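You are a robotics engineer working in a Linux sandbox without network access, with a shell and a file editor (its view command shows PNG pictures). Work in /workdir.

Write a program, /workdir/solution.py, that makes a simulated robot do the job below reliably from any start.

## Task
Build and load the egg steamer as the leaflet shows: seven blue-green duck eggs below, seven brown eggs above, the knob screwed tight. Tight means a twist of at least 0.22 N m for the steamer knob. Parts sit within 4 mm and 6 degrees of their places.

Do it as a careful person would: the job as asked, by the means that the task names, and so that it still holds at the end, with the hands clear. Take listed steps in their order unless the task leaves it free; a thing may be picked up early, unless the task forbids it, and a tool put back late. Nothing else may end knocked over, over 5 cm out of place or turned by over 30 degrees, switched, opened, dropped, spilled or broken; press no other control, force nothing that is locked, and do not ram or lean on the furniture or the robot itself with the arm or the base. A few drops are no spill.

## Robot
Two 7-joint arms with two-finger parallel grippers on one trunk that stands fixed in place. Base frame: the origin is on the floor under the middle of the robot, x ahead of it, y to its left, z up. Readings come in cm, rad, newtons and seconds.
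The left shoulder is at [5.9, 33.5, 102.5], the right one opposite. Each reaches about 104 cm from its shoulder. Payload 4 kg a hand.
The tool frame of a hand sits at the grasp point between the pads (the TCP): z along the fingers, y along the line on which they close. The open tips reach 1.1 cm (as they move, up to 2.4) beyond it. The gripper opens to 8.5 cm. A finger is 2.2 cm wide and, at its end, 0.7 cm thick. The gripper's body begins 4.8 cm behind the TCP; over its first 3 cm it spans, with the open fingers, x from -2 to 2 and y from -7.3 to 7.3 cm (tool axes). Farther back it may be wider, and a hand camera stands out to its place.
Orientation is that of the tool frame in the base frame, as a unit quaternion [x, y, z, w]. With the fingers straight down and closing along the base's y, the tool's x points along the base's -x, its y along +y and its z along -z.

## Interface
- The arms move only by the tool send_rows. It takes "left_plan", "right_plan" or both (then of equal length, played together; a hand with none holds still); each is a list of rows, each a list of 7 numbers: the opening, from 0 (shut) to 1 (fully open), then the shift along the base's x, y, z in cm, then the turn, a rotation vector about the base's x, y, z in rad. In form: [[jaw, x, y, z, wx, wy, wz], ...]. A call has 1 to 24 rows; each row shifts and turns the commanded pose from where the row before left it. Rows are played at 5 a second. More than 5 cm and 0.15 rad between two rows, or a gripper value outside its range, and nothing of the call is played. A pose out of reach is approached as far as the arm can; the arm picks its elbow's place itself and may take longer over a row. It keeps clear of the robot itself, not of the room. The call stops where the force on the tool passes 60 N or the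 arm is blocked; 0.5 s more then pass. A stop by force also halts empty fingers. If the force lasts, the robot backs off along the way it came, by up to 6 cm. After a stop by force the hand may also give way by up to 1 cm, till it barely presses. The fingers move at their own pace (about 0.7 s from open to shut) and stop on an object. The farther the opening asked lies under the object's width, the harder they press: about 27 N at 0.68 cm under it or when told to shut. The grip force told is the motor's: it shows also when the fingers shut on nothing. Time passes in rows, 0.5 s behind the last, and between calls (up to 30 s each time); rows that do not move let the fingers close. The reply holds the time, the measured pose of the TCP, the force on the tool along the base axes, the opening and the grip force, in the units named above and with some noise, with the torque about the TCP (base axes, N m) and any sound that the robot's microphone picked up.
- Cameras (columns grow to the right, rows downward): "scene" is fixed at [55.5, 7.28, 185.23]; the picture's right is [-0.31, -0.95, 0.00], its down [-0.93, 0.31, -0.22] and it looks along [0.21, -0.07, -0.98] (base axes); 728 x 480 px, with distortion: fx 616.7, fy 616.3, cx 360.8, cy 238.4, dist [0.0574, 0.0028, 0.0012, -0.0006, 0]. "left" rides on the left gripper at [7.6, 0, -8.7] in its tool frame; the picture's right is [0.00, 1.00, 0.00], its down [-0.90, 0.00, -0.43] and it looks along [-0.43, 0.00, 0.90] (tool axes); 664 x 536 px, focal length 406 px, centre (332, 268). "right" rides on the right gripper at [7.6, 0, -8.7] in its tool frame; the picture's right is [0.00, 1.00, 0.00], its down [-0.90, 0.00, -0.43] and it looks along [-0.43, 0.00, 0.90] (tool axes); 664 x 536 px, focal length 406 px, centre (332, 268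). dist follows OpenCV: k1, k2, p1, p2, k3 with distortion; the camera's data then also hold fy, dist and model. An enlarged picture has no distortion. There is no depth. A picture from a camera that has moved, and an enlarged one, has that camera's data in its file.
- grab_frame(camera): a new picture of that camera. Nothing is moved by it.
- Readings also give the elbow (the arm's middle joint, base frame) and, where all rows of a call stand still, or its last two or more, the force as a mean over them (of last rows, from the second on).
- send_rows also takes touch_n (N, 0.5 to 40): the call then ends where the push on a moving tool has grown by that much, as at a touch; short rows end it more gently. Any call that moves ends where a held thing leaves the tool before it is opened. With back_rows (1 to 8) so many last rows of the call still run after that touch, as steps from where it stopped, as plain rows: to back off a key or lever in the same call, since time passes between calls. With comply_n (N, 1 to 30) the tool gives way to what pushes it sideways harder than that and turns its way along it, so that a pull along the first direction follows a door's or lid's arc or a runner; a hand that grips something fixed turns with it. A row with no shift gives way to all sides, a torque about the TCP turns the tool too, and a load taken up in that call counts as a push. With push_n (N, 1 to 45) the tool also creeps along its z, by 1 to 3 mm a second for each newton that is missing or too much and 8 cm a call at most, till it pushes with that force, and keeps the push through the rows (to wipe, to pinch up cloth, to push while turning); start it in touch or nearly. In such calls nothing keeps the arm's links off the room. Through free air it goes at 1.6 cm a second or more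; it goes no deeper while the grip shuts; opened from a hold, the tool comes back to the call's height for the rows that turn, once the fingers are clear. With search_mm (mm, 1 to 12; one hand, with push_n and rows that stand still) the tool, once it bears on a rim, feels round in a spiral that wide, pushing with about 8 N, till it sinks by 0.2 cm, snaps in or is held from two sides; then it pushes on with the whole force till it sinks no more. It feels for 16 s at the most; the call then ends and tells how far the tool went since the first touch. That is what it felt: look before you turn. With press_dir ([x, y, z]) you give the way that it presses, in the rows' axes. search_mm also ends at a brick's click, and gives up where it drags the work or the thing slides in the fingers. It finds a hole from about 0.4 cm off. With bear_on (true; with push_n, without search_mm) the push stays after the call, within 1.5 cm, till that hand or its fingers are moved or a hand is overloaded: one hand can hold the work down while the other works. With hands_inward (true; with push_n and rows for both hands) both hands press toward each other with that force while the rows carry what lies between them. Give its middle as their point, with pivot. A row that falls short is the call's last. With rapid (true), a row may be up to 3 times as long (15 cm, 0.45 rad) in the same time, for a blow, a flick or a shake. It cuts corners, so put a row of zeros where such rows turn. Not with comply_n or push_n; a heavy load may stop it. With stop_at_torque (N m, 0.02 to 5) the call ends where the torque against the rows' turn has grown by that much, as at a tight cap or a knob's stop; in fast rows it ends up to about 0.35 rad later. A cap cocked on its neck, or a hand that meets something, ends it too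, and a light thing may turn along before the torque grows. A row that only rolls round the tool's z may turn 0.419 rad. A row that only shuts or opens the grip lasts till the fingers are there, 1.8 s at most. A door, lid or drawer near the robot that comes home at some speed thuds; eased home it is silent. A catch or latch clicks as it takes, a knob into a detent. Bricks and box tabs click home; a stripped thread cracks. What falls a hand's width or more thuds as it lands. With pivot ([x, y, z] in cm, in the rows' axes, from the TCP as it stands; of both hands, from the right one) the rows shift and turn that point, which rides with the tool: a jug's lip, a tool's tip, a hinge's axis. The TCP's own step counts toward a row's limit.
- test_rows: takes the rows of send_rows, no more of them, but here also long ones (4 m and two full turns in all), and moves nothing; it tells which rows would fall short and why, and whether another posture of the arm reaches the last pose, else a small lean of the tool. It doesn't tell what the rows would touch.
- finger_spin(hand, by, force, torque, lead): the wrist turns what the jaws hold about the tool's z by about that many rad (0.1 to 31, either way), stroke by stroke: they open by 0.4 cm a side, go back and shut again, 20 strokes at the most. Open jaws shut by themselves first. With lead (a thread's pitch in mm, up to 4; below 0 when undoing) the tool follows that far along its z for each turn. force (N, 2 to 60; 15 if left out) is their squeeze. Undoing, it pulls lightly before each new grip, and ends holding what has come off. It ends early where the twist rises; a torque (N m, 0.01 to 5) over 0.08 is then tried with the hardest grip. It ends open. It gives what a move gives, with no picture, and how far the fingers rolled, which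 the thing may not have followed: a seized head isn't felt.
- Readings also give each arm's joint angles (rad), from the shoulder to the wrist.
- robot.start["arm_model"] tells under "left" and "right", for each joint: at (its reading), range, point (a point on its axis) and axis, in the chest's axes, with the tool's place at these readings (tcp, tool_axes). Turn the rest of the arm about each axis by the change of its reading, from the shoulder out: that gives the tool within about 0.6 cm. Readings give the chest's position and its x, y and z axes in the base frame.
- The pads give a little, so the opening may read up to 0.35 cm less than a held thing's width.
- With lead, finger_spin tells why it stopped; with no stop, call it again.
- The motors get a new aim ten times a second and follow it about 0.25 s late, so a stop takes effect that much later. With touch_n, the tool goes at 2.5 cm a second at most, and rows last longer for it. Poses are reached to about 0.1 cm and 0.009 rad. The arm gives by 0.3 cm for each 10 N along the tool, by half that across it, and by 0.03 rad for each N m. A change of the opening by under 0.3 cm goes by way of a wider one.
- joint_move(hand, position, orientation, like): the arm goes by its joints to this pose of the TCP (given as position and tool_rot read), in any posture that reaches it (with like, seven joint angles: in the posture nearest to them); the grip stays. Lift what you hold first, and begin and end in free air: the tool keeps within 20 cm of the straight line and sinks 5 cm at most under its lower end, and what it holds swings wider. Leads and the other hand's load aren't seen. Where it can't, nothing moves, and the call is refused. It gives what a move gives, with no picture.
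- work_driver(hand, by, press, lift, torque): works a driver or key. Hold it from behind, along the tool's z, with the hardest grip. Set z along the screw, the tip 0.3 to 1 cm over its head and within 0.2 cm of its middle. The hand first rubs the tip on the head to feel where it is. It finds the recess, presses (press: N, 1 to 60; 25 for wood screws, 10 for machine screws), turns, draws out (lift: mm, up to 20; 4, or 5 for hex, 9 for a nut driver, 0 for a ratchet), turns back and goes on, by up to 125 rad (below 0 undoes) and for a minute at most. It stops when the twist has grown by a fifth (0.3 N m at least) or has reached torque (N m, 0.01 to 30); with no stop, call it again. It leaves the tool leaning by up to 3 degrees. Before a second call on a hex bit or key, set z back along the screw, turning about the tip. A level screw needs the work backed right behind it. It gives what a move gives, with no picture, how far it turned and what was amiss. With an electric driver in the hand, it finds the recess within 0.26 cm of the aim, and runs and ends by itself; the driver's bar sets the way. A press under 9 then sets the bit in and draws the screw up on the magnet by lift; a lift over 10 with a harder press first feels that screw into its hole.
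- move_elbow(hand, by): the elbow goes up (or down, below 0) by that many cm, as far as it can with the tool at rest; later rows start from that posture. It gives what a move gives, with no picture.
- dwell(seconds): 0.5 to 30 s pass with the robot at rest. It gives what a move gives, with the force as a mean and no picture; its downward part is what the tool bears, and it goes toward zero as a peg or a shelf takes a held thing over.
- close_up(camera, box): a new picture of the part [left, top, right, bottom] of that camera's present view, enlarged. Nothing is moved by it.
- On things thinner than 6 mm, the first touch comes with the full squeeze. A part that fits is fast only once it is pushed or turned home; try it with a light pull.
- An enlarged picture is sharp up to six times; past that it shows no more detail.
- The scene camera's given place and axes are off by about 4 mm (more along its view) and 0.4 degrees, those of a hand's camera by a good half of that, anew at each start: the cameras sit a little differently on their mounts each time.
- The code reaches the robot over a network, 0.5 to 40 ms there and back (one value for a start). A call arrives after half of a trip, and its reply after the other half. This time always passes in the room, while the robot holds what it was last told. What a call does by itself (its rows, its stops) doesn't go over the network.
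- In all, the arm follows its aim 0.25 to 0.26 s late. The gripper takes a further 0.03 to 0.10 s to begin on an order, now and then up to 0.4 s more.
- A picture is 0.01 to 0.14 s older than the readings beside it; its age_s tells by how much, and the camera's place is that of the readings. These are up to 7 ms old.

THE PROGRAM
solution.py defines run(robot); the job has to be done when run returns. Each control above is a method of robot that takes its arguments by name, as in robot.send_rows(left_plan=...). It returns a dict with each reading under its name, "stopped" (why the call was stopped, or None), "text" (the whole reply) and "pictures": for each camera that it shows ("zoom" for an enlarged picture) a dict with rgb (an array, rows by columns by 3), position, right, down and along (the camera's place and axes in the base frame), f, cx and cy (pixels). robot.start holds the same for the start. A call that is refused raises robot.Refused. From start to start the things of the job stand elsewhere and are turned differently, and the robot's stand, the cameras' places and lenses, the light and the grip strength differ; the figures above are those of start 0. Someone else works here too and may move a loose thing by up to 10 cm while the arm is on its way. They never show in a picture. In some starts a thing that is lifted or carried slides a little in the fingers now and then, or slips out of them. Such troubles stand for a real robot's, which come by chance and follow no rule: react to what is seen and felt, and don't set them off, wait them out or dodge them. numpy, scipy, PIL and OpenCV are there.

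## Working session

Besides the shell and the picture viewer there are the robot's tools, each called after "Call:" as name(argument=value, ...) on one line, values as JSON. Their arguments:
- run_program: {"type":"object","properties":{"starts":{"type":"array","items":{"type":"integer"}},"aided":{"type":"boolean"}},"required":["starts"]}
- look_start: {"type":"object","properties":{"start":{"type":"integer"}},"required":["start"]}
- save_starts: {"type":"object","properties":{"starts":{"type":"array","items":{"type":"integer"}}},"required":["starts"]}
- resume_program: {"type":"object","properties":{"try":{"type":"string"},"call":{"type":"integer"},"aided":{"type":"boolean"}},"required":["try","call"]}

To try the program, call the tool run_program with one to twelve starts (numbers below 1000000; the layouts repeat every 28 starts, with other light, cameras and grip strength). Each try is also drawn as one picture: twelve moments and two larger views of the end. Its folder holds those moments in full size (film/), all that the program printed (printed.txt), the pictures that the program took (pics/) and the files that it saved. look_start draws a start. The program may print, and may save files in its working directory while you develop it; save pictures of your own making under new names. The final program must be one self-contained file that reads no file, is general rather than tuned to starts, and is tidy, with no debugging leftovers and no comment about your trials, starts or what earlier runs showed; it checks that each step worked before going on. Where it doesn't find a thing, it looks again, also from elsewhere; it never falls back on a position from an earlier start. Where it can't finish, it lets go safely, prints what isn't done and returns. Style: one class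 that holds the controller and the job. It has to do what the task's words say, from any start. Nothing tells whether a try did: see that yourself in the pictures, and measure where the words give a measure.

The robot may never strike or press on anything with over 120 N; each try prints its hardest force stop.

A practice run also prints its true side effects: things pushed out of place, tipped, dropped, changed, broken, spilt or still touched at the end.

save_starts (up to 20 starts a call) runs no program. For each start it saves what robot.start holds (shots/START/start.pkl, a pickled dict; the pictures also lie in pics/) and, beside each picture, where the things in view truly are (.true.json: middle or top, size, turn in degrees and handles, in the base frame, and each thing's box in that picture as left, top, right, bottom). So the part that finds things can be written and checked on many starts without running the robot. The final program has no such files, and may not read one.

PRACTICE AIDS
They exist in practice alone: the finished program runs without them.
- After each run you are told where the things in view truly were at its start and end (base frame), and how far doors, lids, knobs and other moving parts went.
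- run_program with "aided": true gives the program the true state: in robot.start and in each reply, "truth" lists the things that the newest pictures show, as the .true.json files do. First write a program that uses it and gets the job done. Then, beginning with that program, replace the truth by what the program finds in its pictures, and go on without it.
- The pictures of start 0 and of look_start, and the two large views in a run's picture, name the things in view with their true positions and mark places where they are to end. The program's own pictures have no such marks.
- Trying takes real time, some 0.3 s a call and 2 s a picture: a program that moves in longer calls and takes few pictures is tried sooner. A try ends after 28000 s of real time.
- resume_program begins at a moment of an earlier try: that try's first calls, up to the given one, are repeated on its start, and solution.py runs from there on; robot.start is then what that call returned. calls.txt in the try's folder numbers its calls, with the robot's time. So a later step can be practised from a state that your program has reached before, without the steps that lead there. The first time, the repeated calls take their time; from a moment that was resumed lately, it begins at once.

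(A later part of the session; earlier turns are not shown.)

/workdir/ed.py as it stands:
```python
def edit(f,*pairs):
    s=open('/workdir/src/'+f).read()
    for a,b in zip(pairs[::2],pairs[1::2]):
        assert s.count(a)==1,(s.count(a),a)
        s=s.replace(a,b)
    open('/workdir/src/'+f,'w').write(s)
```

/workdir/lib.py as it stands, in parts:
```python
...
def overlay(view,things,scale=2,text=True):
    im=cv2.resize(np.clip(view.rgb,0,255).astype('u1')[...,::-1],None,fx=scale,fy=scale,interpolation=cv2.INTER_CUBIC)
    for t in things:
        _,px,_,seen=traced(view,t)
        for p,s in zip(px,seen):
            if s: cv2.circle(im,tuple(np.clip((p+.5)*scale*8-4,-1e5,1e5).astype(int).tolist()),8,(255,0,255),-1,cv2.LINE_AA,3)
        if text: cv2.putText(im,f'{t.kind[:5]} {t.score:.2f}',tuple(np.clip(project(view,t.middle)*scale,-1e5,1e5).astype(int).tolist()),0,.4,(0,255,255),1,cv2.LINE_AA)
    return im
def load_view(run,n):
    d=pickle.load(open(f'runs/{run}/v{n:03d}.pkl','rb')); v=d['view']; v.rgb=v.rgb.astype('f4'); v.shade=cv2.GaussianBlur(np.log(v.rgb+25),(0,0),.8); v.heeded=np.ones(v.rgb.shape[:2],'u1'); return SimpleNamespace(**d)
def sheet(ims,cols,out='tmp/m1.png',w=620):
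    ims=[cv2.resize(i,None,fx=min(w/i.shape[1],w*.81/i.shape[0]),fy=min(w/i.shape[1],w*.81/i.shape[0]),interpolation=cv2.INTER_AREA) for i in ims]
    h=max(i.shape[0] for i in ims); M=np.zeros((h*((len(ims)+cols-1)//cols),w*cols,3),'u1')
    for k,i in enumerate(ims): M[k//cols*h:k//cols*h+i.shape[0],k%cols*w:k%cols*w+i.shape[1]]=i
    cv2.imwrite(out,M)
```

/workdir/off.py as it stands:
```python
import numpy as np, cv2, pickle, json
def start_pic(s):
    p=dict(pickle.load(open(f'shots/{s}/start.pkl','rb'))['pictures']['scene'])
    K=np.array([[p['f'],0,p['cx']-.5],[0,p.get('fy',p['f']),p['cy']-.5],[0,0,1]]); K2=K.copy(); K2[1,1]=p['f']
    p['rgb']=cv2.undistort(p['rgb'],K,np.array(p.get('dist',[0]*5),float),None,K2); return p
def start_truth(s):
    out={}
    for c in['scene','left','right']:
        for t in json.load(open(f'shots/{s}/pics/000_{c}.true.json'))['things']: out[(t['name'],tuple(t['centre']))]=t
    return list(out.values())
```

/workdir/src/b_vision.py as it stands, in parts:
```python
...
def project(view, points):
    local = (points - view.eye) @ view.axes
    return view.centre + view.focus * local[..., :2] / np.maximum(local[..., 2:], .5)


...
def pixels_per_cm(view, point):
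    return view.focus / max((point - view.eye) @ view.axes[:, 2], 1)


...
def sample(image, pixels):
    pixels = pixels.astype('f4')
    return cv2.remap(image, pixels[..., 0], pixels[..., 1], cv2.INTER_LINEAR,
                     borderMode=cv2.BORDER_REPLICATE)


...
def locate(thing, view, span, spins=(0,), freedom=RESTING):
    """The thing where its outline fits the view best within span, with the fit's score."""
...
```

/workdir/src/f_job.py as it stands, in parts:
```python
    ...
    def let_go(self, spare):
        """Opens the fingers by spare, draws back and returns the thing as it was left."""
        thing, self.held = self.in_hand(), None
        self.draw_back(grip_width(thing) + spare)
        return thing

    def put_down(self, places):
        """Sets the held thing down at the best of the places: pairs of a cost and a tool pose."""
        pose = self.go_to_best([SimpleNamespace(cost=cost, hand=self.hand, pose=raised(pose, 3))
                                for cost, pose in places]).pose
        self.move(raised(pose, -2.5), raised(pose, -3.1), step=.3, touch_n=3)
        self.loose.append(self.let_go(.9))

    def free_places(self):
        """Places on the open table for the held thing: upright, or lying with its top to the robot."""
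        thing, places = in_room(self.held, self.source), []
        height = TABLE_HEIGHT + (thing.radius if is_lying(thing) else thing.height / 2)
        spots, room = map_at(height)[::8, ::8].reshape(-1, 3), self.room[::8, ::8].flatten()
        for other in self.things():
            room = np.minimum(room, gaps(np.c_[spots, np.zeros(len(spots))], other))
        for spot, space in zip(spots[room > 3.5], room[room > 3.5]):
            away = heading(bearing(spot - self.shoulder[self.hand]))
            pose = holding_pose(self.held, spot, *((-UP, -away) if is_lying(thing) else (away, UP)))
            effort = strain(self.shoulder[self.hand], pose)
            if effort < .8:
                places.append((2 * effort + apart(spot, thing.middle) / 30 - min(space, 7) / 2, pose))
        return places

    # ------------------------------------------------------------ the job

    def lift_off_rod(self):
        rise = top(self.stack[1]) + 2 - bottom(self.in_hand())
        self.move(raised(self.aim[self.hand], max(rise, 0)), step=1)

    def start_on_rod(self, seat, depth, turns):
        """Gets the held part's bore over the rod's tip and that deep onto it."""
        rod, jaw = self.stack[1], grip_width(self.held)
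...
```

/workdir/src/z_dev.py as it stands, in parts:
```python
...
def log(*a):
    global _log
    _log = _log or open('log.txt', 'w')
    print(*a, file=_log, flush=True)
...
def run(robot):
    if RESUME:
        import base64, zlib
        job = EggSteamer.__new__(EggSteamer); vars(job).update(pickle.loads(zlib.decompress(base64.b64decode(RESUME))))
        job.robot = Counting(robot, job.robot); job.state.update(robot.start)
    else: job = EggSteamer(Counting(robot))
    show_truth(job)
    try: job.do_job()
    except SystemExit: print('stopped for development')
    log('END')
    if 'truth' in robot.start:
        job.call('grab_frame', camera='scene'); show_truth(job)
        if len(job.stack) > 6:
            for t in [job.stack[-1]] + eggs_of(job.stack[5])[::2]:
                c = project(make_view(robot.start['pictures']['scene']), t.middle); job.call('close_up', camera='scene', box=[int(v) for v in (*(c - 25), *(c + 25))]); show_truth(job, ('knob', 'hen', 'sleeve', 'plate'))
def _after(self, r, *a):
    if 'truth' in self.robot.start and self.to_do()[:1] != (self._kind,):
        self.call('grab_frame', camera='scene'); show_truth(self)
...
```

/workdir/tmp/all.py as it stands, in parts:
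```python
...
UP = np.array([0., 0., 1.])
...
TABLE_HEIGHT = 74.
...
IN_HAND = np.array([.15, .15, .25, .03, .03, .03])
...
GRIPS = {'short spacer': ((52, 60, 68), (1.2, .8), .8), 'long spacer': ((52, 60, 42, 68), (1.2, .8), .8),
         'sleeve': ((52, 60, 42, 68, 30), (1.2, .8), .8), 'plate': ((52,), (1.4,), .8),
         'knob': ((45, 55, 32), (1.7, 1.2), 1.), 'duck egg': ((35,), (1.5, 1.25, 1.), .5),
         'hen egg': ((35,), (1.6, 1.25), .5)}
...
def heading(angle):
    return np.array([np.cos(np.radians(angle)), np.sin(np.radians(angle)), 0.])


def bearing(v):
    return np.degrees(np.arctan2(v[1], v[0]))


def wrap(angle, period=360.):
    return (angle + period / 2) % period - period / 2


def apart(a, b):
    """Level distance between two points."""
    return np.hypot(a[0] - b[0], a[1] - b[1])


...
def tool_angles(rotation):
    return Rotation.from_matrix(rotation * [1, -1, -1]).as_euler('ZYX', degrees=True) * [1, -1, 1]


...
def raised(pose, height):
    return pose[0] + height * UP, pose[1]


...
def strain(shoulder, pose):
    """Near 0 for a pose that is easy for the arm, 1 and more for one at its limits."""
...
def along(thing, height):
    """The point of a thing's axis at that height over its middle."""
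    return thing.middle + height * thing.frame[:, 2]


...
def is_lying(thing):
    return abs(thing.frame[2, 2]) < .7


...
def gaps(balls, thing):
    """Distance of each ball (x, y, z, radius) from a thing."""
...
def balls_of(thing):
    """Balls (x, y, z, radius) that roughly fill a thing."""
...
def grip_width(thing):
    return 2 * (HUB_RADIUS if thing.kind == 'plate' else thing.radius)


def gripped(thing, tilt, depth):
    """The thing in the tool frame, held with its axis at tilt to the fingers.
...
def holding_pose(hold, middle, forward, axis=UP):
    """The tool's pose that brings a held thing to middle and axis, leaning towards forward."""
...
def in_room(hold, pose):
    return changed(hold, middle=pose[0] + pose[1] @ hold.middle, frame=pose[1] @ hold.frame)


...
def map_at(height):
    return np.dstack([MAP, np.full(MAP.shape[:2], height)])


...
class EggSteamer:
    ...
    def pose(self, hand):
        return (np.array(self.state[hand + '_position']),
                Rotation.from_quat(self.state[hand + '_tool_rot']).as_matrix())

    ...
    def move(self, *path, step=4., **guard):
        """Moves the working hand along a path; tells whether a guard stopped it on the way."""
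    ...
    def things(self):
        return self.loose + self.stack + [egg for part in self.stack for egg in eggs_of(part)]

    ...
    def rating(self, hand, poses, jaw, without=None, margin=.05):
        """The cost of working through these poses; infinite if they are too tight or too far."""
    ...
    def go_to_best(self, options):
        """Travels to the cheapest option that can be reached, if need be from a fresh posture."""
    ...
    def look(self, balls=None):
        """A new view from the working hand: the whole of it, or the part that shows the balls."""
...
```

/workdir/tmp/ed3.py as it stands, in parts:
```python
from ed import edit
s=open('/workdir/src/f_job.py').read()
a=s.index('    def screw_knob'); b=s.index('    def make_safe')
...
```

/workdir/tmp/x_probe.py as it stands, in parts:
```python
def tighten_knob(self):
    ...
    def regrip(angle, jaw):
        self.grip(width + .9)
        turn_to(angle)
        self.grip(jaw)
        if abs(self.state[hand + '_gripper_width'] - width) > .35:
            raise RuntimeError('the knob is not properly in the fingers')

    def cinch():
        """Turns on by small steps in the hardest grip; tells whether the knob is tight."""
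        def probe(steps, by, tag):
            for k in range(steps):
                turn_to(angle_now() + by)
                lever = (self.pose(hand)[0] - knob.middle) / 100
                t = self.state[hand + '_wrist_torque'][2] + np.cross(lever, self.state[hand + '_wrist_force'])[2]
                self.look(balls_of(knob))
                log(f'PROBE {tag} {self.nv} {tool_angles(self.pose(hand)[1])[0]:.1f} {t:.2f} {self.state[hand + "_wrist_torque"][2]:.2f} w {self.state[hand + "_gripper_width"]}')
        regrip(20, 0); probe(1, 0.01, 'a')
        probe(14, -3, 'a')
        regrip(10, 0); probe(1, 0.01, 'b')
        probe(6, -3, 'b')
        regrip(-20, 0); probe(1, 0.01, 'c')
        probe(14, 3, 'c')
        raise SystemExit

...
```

```bash
cd /workdir && python3 - <<'EOF'
s=open('src/z_dev.py').read()
a=s.index("        if len(job.stack) > 6:"); b=s.index("def _after")
open('src/z_dev.py','w').write(s[:a]+s[b:])
EOF
./mk tmp/x_probe.py
```

```text
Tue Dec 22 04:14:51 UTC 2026
```

Call:
run_program(starts=[141,151], aided=true)

```text
start 141: the program ran to its end; ended at 1263 s after 728 calls; force stops 0; side effects: er knob is still touched; picture: runs/029_start141/film.png
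truly, at the start (base frame, cm): steamer foot middle [75.8, 3.0, 83.1], turned -89.0 degrees; short spacer middle [71.8, 19.9, 75.1], turned 1.0 degrees; duck egg middle [58.1, 38.6, 77.8], turned 9.0 degrees; duck egg middle [58.1, 32.4, 77.8], turned -9.0 degrees; duck egg middle [58.2, 26.2, 77.8], turned 9.0 degrees; duck egg middle [58.3, 20.0, 77.8], turned 24.0 degrees; duck egg middle [63.7, 35.6, 77.9], turned 7.0 degrees; duck egg middle [63.8, 29.4, 77.8], turned -180.0 degrees; duck egg middle [63.8, 23.2, 77.9], turned -6.0 degrees; egg plate middle [81.1, 41.5, 75.0], turned 110.0 degrees; long spacer middle [54.7, 8.2, 76.7], turned 16.0 degrees; hen egg middle [55.8, -12.5, 77.4], turned 90.0 degrees; hen egg middle [55.8, -18.7, 77.5], turned -43.0 degrees; hen egg middle [55.9, -24.9, 77.5], turned 43.0 degrees; hen egg middle [55.9, -31.1, 77.4], turned -146.0 degrees; hen egg middle [61.4, -15.5, 77.5], turned 20.0 degrees
truly, at the end (base frame, cm): steamer foot middle [75.6, 3.1, 83.1], turned -89.0 degrees; short spacer middle [75.7, 3.1, 75.9], turned 17.0 degrees; duck egg middle [75.7, 9.9, 78.7], turned -71.0 degrees; duck egg middle [82.2, 1.5, 78.8], turned -81.0 degrees; duck egg middle [78.4, -3.1, 78.7], turned -83.0 degrees; duck egg middle [81.0, 7.2, 78.7], turned -153.0 degrees; duck egg middle [72.6, -2.9, 78.7], turned -152.0 degrees; duck egg middle [69.0, 1.7, 78.7], turned 165.0 degrees; duck egg middle [70.3, 7.4, 78.7], turned -107.0 degrees; egg plate middle [75.6, 3.1, 78.0], turned 25.0 degrees; long spacer middle [75.6, 3.1, 81.7], turned -70.0 degrees; hen egg middle [82.2, 1.4, 85.8], turned -45.0 degrees; hen egg middle [81.1, 7.2, 85.9], turned -49.0 degrees; hen egg middle [75.9, 9.9, 85.8], turned 124.0 degrees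; hen egg middle [78.4, -3.1, 85.8], turned -64.0 degrees; hen egg middle [72.5, -2.9, 85.8], turned 79.0 degrees
stopped for development

start 151: the program ran to its end; ended at 807 s after 335 calls; force stops 0; side effects: none; picture: runs/029_start151/film.png
truly, at the start (base frame, cm): steamer foot middle [76.7, 0.6, 83.1], turned -177.0 degrees; short spacer middle [62.5, 6.8, 74.9], turned -89.0 degrees; duck egg middle [61.8, 39.8, 77.8], turned 8.0 degrees; duck egg middle [61.7, 33.6, 77.8], turned -10.0 degrees; duck egg middle [61.6, 27.4, 77.8], turned 8.0 degrees; duck egg middle [61.5, 21.2, 77.8], turned 23.0 degrees; duck egg middle [67.3, 36.6, 77.9], turned 6.0 degrees; duck egg middle [67.2, 30.4, 77.8], turned 179.0 degrees; duck egg middle [67.1, 24.2, 77.9], turned -7.0 degrees; egg plate middle [87.2, 28.7, 75.0], turned 6.0 degrees; long spacer middle [63.1, -4.8, 76.7], turned 17.0 degrees; hen egg middle [56.7, -19.8, 77.4], turned 94.0 degrees; hen egg middle [57.2, -26.0, 77.5], turned -38.0 degrees; hen egg middle [57.7, -32.2, 77.5], turned 48.0 degrees; hen egg middle [58.2, -38.3, 77.4], turned -142.0 degrees; hen egg middle [62.5, -22.4, 77.5], turned 24.0 degrees
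truly, at the end (base frame, cm): steamer foot middle [76.7, 0.6, 83.1], turned -177.0 degrees; short spacer middle [62.3, 6.9, 75.2], turned -80.0 degrees; duck egg middle [61.8, 39.8, 77.8], turned 8.0 degrees; duck egg middle [61.7, 33.6, 77.8], turned -10.0 degrees; duck egg middle [61.6, 27.4, 77.8], turned 8.0 degrees; duck egg middle [61.5, 21.2, 77.8], turned 23.0 degrees; duck egg middle [67.3, 36.6, 77.9], turned 6.0 degrees; duck egg middle [67.2, 30.4, 77.8], turned 179.0 degrees; duck egg middle [67.1, 24.2, 77.9], turned -7.0 degrees; egg plate middle [87.2, 28.7, 75.0], turned 6.0 degrees; long spacer middle [63.1, -4.8, 76.7], turned 17.0 degrees; hen egg middle [56.7, -19.8, 77.4], turned 94.0 degrees; hen egg middle [57.2, -26.0, 77.5], turned -38.0 degrees; hen egg middle [57.7, -32.2, 77.5], turned 48.0 degrees; hen egg middle [58.2, -38.3, 77.4], turned -142.0 degrees; hen egg middle [62.5, -22.4, 77.5], turned 24.0 degrees
Setback: no pose for this step can be reached.
Setback: no pose for this step can be reached.
Setback: no pose for this step can be reached.
Setback: no pose for this step can be reached.
Not done: short spacer, plate, duck egg, duck egg, duck egg, duck egg, duck egg, duck egg, duck egg, long spacer, plate, hen egg, hen egg, hen egg, hen egg, hen egg, hen egg, hen egg, sleeve, knob, tightening
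```

```bash
cd /workdir; cat > tmp/t_p.py <<'EOF'
from lib import *
import sys
run=sys.argv[1]
for l in open(f'runs/{run}/log.txt'):
    if not l.startswith('PROBE'): continue
    w=l.split(); d=load_view(run,int(w[2])); v=d.view
    k=locate(d.stack[-1],v,.4,freedom=IN_HAND)
    a=np.arange(0,360,.5); best=[]
    hand=tool_angles(d.pose[1])[0]
    # rib bumps on the band's lower/upper rim, seen past the cap
    z=0
    for zz,r in ((.41,1.8),(-.1,1.8),(-.55,1.8)):
        pts=np.array([along(k,zz)+r*heading(x) for x in a]); s=sample(v.shade,project(v,pts)[None])[0].mean(1)
        s=s-cv2.GaussianBlur(s[None],(0,0),12)[0]
        m=(np.abs(wrap(a-hand,180))<50)
        best.append([(s*m*np.exp(1j*np.radians(a)*n)).sum()/m.sum() for n in (18,20,24)])
    b=np.array(best); 
    print(w[1],w[3],w[4],w[5],w[7],'|',np.abs(b).max(0).round(3),(np.degrees(np.angle(b[:,1]))/20).round(1))
EOF
./py tmp/t_p.py 029_start141; ./lg 029_start151 short 1,200 | grep -v "tri \|speck\|view\|dwell" | sed -n 1,400p | grep -n "grasp\|TROUBLE\|NO WAY\|find\|read.*short" | head -20
```

```text
a 47.2 0.01 -0.03 3.58 | [0. 0. 0.] [-4.6 -2.6 -4.7]
a 44.1 -0.01 -0.04 3.58 | [0. 0. 0.] [-4.3 -5.4 -6.5]
a 41.0 0.00 -0.03 3.58 | [0.   0.01 0.  ] [-4.6 -5.7 -5.7]
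a 38.1 -0.02 -0.01 3.58 | [0. 0. 0.] [-5.8 -6.5 -5.7]
a 35.1 0.01 -0.06 3.58 | [0. 0. 0.] [-6.9 -7.3  0.5]
a 32.1 -0.01 -0.05 3.58 | [0. 0. 0.] [6.6 7.1 8.9]
a 29.0 0.05 0.01 3.58 | [0. 0. 0.] [-1.8 -1.2 -0.9]
a 26.1 0.02 -0.01 3.58 | [0.01 0.   0.  ] [-6.6  1.8 -2.9]
a 22.8 0.02 -0.04 3.58 | [0. 0. 0.] [-0.8 -0.9 -2.5]
a 20.0 0.04 -0.01 3.58 | [0.01 0.01 0.01] [-3.9 -3.2 -3. ]
a 17.4 0.04 -0.02 3.58 | [0. 0. 0.] [-4.3 -0.   2.9]
a 14.6 0.03 -0.02 3.58 | [0. 0. 0.] [-7.1 -4.3 -2.7]
a 11.3 0.03 -0.01 3.58 | [0. 0. 0.] [-2.5  4.7 -7.5]
a 8.3 0.01 -0.01 3.58 | [0.   0.01 0.  ] [-2.4  0.6 -0.6]
a 5.3 0.00 0.03 3.58 | [0.01 0.   0.  ] [-5.5 -3.1 -3.8]
b 37.6 0.02 0.02 3.52 | [0. 0. 0.] [-6.3 -6.8 -7.7]
b 34.5 0.04 0.00 3.52 | [0. 0. 0.] [-6.8 -8.   8.5]
b 31.8 0.04 -0.02 3.52 | [0. 0. 0.] [5.8 3.7 3.4]
b 28.7 0.04 0.03 3.52 | [0. 0. 0.] [-0.  -0.4 -1.3]
b 25.8 0.06 -0.02 3.52 | [0. 0. 0.] [2.2 3.1 4.5]
b 22.6 0.04 0.00 3.52 | [0. 0. 0.] [1.7 1.5 2.5]
b 19.7 0.05 -0.01 3.52 | [0.   0.01 0.  ] [-1.7 -2.  -2. ]
c 7.2 0.04 -0.07 3.59 | [0.01 0.01 0.01] [ 5.2  8.5 -6.2]
c 9.6 -0.01 -0.08 3.59 | [0.01 0.01 0.  ] [-2.  -8.   0.3]
c 12.7 -0.01 -0.06 3.59 | [0. 0. 0.] [ 1.2 -4.3 -1.1]
c 15.9 0.02 -0.04 3.59 | [0.01 0.01 0.  ] [ 2.2 -3.7  2.4]
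c 18.8 -0.01 -0.04 3.59 | [0.01 0.01 0.01] [-1.5 -8.7  7.8]
c 21.2 0.01 -0.02 3.59 | [0. 0. 0.] [-0.5 -6.8 -5.4]
c 24.6 -0.04 -0.07 3.59 | [0.01 0.01 0.01] [-5.7 -4.4 -3.1]
c 27.5 -0.00 -0.08 3.59 | [0. 0. 0.] [ 0.3 -0.7 -1.1]
c 30.7 -0.03 -0.06 3.59 | [0. 0. 0.] [2.2 0.3 0.8]
c 33.3 0.00 -0.09 3.59 | [0. 0. 0.] [7.2 4.9 2.9]
c 36.3 -0.02 -0.09 3.59 | [0.01 0.01 0.01] [-8.3  3.8  4.4]
c 39.5 -0.01 -0.04 3.59 | [0.01 0.01 0.01] [-8.   6.5 -8.6]
c 43.1 -0.01 -0.07 3.59 | [0.   0.01 0.01] [-1.8 -1.3 -0.2]
c 45.9 -0.01 -0.04 3.59 | [0.01 0.01 0.01] [-5.3  1.7 -3.7]
c 49.3 0.01 -0.02 3.59 | [0.01 0.01 0.01] [ 8.2  0.9 -6.8]
3: grasp short spacer left cost 1.65 jaw 3.5 hold [-0.25 0. 1.68] tilt 90 of 16
4: find short spacer score 0.68 at [62.48 6.84 74.74] d [-0.08 0.01 0. ] turn [-0. 0. -0.55]
8:TROUBLE RuntimeError: no pose for this step can be reached last fit short spacer [62.48 6.84 74.74] 0.68 [do_job, do_step, thread, take_part, put_down, go_to_best]
31: read [62.5 6.25 77.15] [(short spacer, array([62.47, 6.72, 74.94]), 90.0, 0.67)]
42: grasp short spacer left cost 0.06 jaw 3.5 hold [-0.25 0. 1.59] tilt 90 of 24
43: find short spacer score 0.69 at [62.55 6.82 74.94] d [ 0.08 0.1 -0. ] turn [-0. 0. 0.61]
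47:TROUBLE RuntimeError: no pose for this step can be reached last fit short spacer [62.55 6.82 74.94] 0.69 [do_job, do_step, thread, take_part, put_down, go_to_best]
70: read [62.25 6.25 77.15] [(short spacer, array([62.32, 6.8 , 74.94]), 90.0, 0.67)]
81: grasp short spacer left cost 0.40 jaw 3.5 hold [-0.25 0. 1.59] tilt 90 of 8
82: find short spacer score 0.66 at [62.4 6.87 74.94] d [ 0.08 0.07 -0. ] turn [-0. 0. 0.26]
86:TROUBLE RuntimeError: no pose for this step can be reached last fit short spacer [62.4 6.87 74.94] 0.66 [do_job, do_step, thread, take_part, put_down, go_to_best]
109: read [62. 6.25 77.15] [(short spacer, array([62.18, 6.86, 74.94]), 90.0, 0.66)]
```

```bash
cd /workdir && cat > tmp/e1.py <<'EOF'
from ed import edit
s=open('/workdir/src/f_job.py').read()
a=s.index('    def put_down'); b=s.index('    # ------------------------------------------------------------ the job')
edit('f_job.py',s[a:b],'''    def put_down(self, places):
        """Sets the held thing down at the best of the places: pairs of a cost and a tool pose."""
        jaw = grip_width(self.held) + .9
        pose = self.go_to_best([
            SimpleNamespace(cost=cost + self.rating(self.hand, [pose], jaw, margin=-.1),
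                            hand=self.hand, pose=raised(pose, 3))
            for cost, pose in sorted(places, key=lambda place: place[0])[:60]]).pose
        self.move(raised(pose, -2.5), raised(pose, -3.1), step=.3, touch_n=3)
        self.loose.append(self.let_go(.9))

    def free_places(self):
        """Places on the open table for the held thing, from which it is easy to take again."""
        thing, shoulder, places = in_room(self.held, self.source), self.shoulder[self.hand], []
        height = TABLE_HEIGHT + (thing.radius if is_lying(thing) else thing.height / 2)
        spots, room = map_at(height)[::10, ::10].reshape(-1, 3), self.room[::10, ::10].flatten()
        for other in self.things():
            room = np.minimum(room, gaps(np.c_[spots, np.zeros(len(spots))], other))
        holds = self.held, gripped(thing, GRIPS[thing.kind][0][0], 1)
        for (spot, space), offset in product(zip(spots[room > 3.5], room[room > 3.5]),
                                             (0, -40, 40, -80, 80)):
            way = heading(bearing(spot - shoulder) + offset)
            poses = [holding_pose(hold, spot, *((-UP, way) if is_lying(thing) else (way, UP)))
                     for hold in holds]
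            effort = max(strain(shoulder, pose) for pose in poses)
            if effort < .8:
                cost = 2 * effort + apart(spot, thing.middle) / 30 - min(space, 7) / 2
                places.append((cost, poses[0]))
        return places

''')
EOF
./py tmp/e1.py; cat > tmp/t_k4.py <<'EOF'
from lib import *
import sys
ims=[]
ns=[int(l.split()[2]) for l in open('runs/029_start141/log.txt') if l.startswith('PROBE')]
for n in ns[1:4]:
    d=load_view('029_start141',n); v=d.view; t=d.stack[-1]
    im=overlay(v,[t],2,False); c=(project(v,t.middle)*2).astype(int); r=int(2*2.6*pixels_per_cm(v,t.middle))
    im=np.pad(im,((r,r),(r,r),(0,0)))[c[1]:c[1]+2*r,c[0]:c[0]+2*r]
    ims.append((255*(im/255.)**.55).astype('u1'))
sheet(ims,3,w=600)
EOF
./py tmp/t_k4.py;  ./lg 029_start141 tight 1,200 | grep "stop_at" | cut -c1-150 | awk '{print NR, $0}' | tail -4
```

```text
(no output)
```

View /workdir/tmp/m1.png

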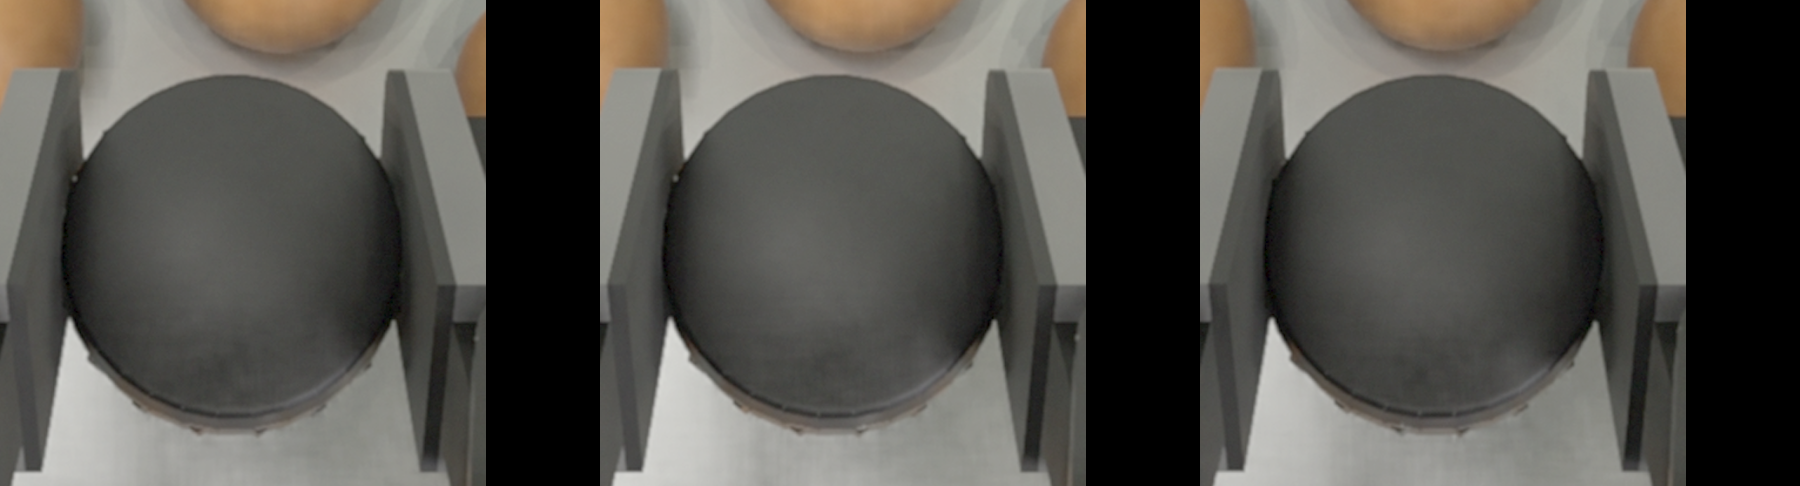

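```bash
cd /workdir && python3 - <<'EOF'
s=open('tmp/x_probe.py').read()
s=s.replace("            for k in range(steps):","            ts = []\n            for k in range(steps):")
s=s.replace("                self.look(balls_of(knob))\n                log(f'PROBE","                ts.append(t); self.look(balls_of(knob))\n                log(f'PROBE")
s=s.replace("""        regrip(20, 0); probe(1, 0.01, 'a')
        probe(14, -3, 'a')
""","""                if tag == 'a' and len(ts) > 1 and min(ts[-2:]) > .33: break
            return max(ts)
        regrip(20, 0); probe(1, 0.01, 'a')
        if probe(14, -3, 'a') < .25: return False
""").replace("probe(6, -3, 'b')","probe(12, -3, 'b')").replace("regrip(10, 0)","regrip(20, 0)").replace("probe(14, 3, 'c')","probe(16, 3, 'c')")
open('tmp/x_probe.py','w').write(s)
EOF
sed -n 28,52p tmp/x_probe.py | cut -c1-120; ./mk tmp/x_probe.py
```

```text
        """Turns on by small steps in the hardest grip; tells whether the knob is tight."""
        def probe(steps, by, tag):
            ts = []
            for k in range(steps):
                turn_to(angle_now() + by)
                lever = (self.pose(hand)[0] - knob.middle) / 100
                t = self.state[hand + '_wrist_torque'][2] + np.cross(lever, self.state[hand + '_wrist_force'])[2]
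                ts.append(t); self.look(balls_of(knob))
                log(f'PROBE {tag} {self.nv} {tool_angles(self.pose(hand)[1])[0]:.1f} {t:.2f} {self.state[hand + "_wrist_
                if tag == 'a' and len(ts) > 1 and min(ts[-2:]) > .33: break
            return max(ts)
        regrip(20, 0); probe(1, 0.01, 'a')
        if probe(14, -3, 'a') < .25: return False
        regrip(20, 0); probe(1, 0.01, 'b')
        probe(12, -3, 'b')
        regrip(-20, 0); probe(1, 0.01, 'c')
        probe(16, 3, 'c')
        raise SystemExit

    hand = self.go_to_best([
        SimpleNamespace(cost=self.rating(hand, [pose_at(hand, 20)], width + .9, knob),
                        hand=hand, jaw=width + 1.4, pose=backed(pose_at(hand, 0), HOVER))
        for hand in SIDES]).hand
    found = self.find(knob, self.look(balls_of(knob)), 1.3)
    self.shift_steamer(found.middle - knob.middle)
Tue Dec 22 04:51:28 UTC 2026
```

Call:
run_program(starts=[151,143], aided=true)

```text
start 151: the program ran to its end; ended at 1273 s after 716 calls; force stops 0; side effects: er knob is still touched; picture: runs/030_start151/film.png
truly, at the start (base frame, cm): steamer foot middle [76.7, 0.6, 83.1], turned -177.0 degrees; short spacer middle [62.5, 6.8, 74.9], turned -89.0 degrees; duck egg middle [61.8, 39.8, 77.8], turned 8.0 degrees; duck egg middle [61.7, 33.6, 77.8], turned -10.0 degrees; duck egg middle [61.6, 27.4, 77.8], turned 8.0 degrees; duck egg middle [61.5, 21.2, 77.8], turned 23.0 degrees; duck egg middle [67.3, 36.6, 77.9], turned 6.0 degrees; duck egg middle [67.2, 30.4, 77.8], turned 179.0 degrees; duck egg middle [67.1, 24.2, 77.9], turned -7.0 degrees; egg plate middle [87.2, 28.7, 75.0], turned 6.0 degrees; long spacer middle [63.1, -4.8, 76.7], turned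 17.0 degrees; hen egg middle [56.7, -19.8, 77.4], turned 94.0 degrees; hen egg middle [57.2, -26.0, 77.5], turned -38.0 degrees; hen egg middle [57.7, -32.2, 77.5], turned 48.0 degrees; hen egg middle [58.2, -38.3, 77.4], turned -142.0 degrees; hen egg middle [62.5, -22.4, 77.5], turned 24.0 degrees
truly, at the end (base frame, cm): steamer foot middle [76.7, 0.7, 83.1], turned -177.0 degrees; short spacer middle [76.7, 0.7, 75.9], turned -66.0 degrees; duck egg middle [77.1, 7.5, 78.7], turned 169.0 degrees; duck egg middle [79.2, -5.5, 78.8], turned -104.0 degrees; duck egg middle [83.2, -1.3, 78.7], turned 75.0 degrees; duck egg middle [82.2, 4.6, 78.7], turned -173.0 degrees; duck egg middle [73.3, -5.2, 78.7], turned -143.0 degrees; duck egg middle [70.0, -0.4, 78.7], turned 150.0 degrees; duck egg middle [71.7, 5.3, 78.7], turned -166.0 degrees; egg plate middle [76.6, 0.7, 78.0], turned -81.0 degrees; long spacer middle [76.7, 0.7, 81.7], turned -30.0 degrees; hen egg middle [79.2, -5.7, 85.8], turned -68.0 degrees; hen egg middle [82.4, 4.5, 85.8], turned -61.0 degrees; hen egg middle [77.3, 7.4, 85.8], turned -158.0 degrees; hen egg middle [83.2, -1.4, 85.8], turned 45.0 degrees; hen egg middle [71.8, 5.3, 85.8], turned 168.0 degrees
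stopped for development

start 143: the program ran to its end; ended at 1360 s after 802 calls; force stops 0; side effects: er knob is still touched; picture: runs/030_start143/film.png
truly, at the start (base frame, cm): steamer foot middle [82.6, 1.5, 83.1], turned -180.0 degrees; short spacer middle [55.0, -11.0, 75.1], turned 19.0 degrees; duck egg middle [58.5, 37.1, 77.8], turned 17.0 degrees; duck egg middle [59.4, 30.9, 77.8], turned -1.0 degrees; duck egg middle [60.3, 24.8, 77.8], turned 17.0 degrees; duck egg middle [61.1, 18.7, 77.8], turned 32.0 degrees; duck egg middle [64.5, 34.8, 77.9], turned 15.0 degrees; duck egg middle [65.4, 28.7, 77.8], turned -172.0 degrees; duck egg middle [66.2, 22.5, 77.9], turned 2.0 degrees; egg plate middle [82.9, 29.7, 75.0], turned -175.0 degrees; long spacer middle [59.0, -5.0, 77.5], turned 178.0 degrees; hen egg middle [56.1, -17.4, 77.4], turned 90.0 degrees; hen egg middle [56.2, -23.6, 77.5], turned -42.0 degrees; hen egg middle [56.3, -29.8, 77.5], turned 44.0 degrees; hen egg middle [56.4, -36.0, 77.4], turned -146.0 degrees; hen egg middle [61.8, -20.4, 77.5], turned 20.0 degrees
truly, at the end (base frame, cm): steamer foot middle [82.6, 1.6, 83.1], turned 180.0 degrees; short spacer middle [82.6, 1.6, 75.9], turned 70.0 degrees; duck egg middle [83.0, 8.4, 78.7], turned -76.0 degrees; duck egg middle [89.1, -0.4, 78.7], turned -53.0 degrees; duck egg middle [85.1, -4.7, 78.7], turned -43.0 degrees; duck egg middle [88.1, 5.4, 78.8], turned 37.0 degrees; duck egg middle [79.3, -4.3, 78.7], turned -136.0 degrees; duck egg middle [75.9, 0.5, 78.7], turned 161.0 degrees; duck egg middle [77.6, 6.2, 78.7], turned -167.0 degrees; egg plate middle [82.6, 1.6, 78.0], turned 125.0 degrees; long spacer middle [82.6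, 1.5, 81.7], turned 88.0 degrees; hen egg middle [85.1, -4.7, 85.8], turned -18.0 degrees; hen egg middle [83.0, 8.4, 85.8], turned 88.0 degrees; hen egg middle [89.1, -0.3, 85.8], turned 14.0 degrees; hen egg middle [79.3, -4.3, 85.8], turned -122.0 degrees; hen egg middle [75.9, 0.6, 85.8], turned 176.0 degrees
stopped for development
```

```bash
cd /workdir; cat > tmp/t_p.py <<'EOF'
from lib import *
import sys
cols=[]
for run in sys.argv[1:]:
    rows=[]; L=[l.split() for l in open(f'runs/{run}/log.txt') if l.startswith('PROBE')][-46:]
    for w in L:
        d=load_view(run,int(w[2])); v=d.view; k=d.stack[-1]
        k=locate(k,v,.4,freedom=IN_HAND); hand=tool_angles(d.pose[1])[0]
        a=hand+180+np.arange(-55,55,.2)
        pts=np.array([[along(k,-.3)+r*heading(x) for x in a] for r in np.linspace(1.7,2.05,18)])
        im=sample(v.rgb,project(v,pts)); im=(255*(np.clip(im,0,255)/255.)**.6).astype('u1')[...,::-1]
        pad=np.zeros((18,200,3),'u1'); cv2.putText(pad,f'{w[1]} {w[3]} T{w[4]} w{w[7]}',(2,14),0,.5,(255,255,255),1)
        rows.append(np.hstack([pad,im]))
    cols.append(np.vstack(rows))
h=max(len(c) for c in cols)
cv2.imwrite('tmp/m1.png',np.hstack([np.pad(c,((0,h-len(c)),(0,0),(0,0))) for c in cols]))
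EOF
./py tmp/t_p.py 030_start151 030_start143; grep -h -A1 -B3 -m1 "PROBE b" runs/030_*/log.txt | grep -o " g[0-9.]* " | tr '\n' ' '
```

```text
 g20.6   g30.5   g29.5  
```

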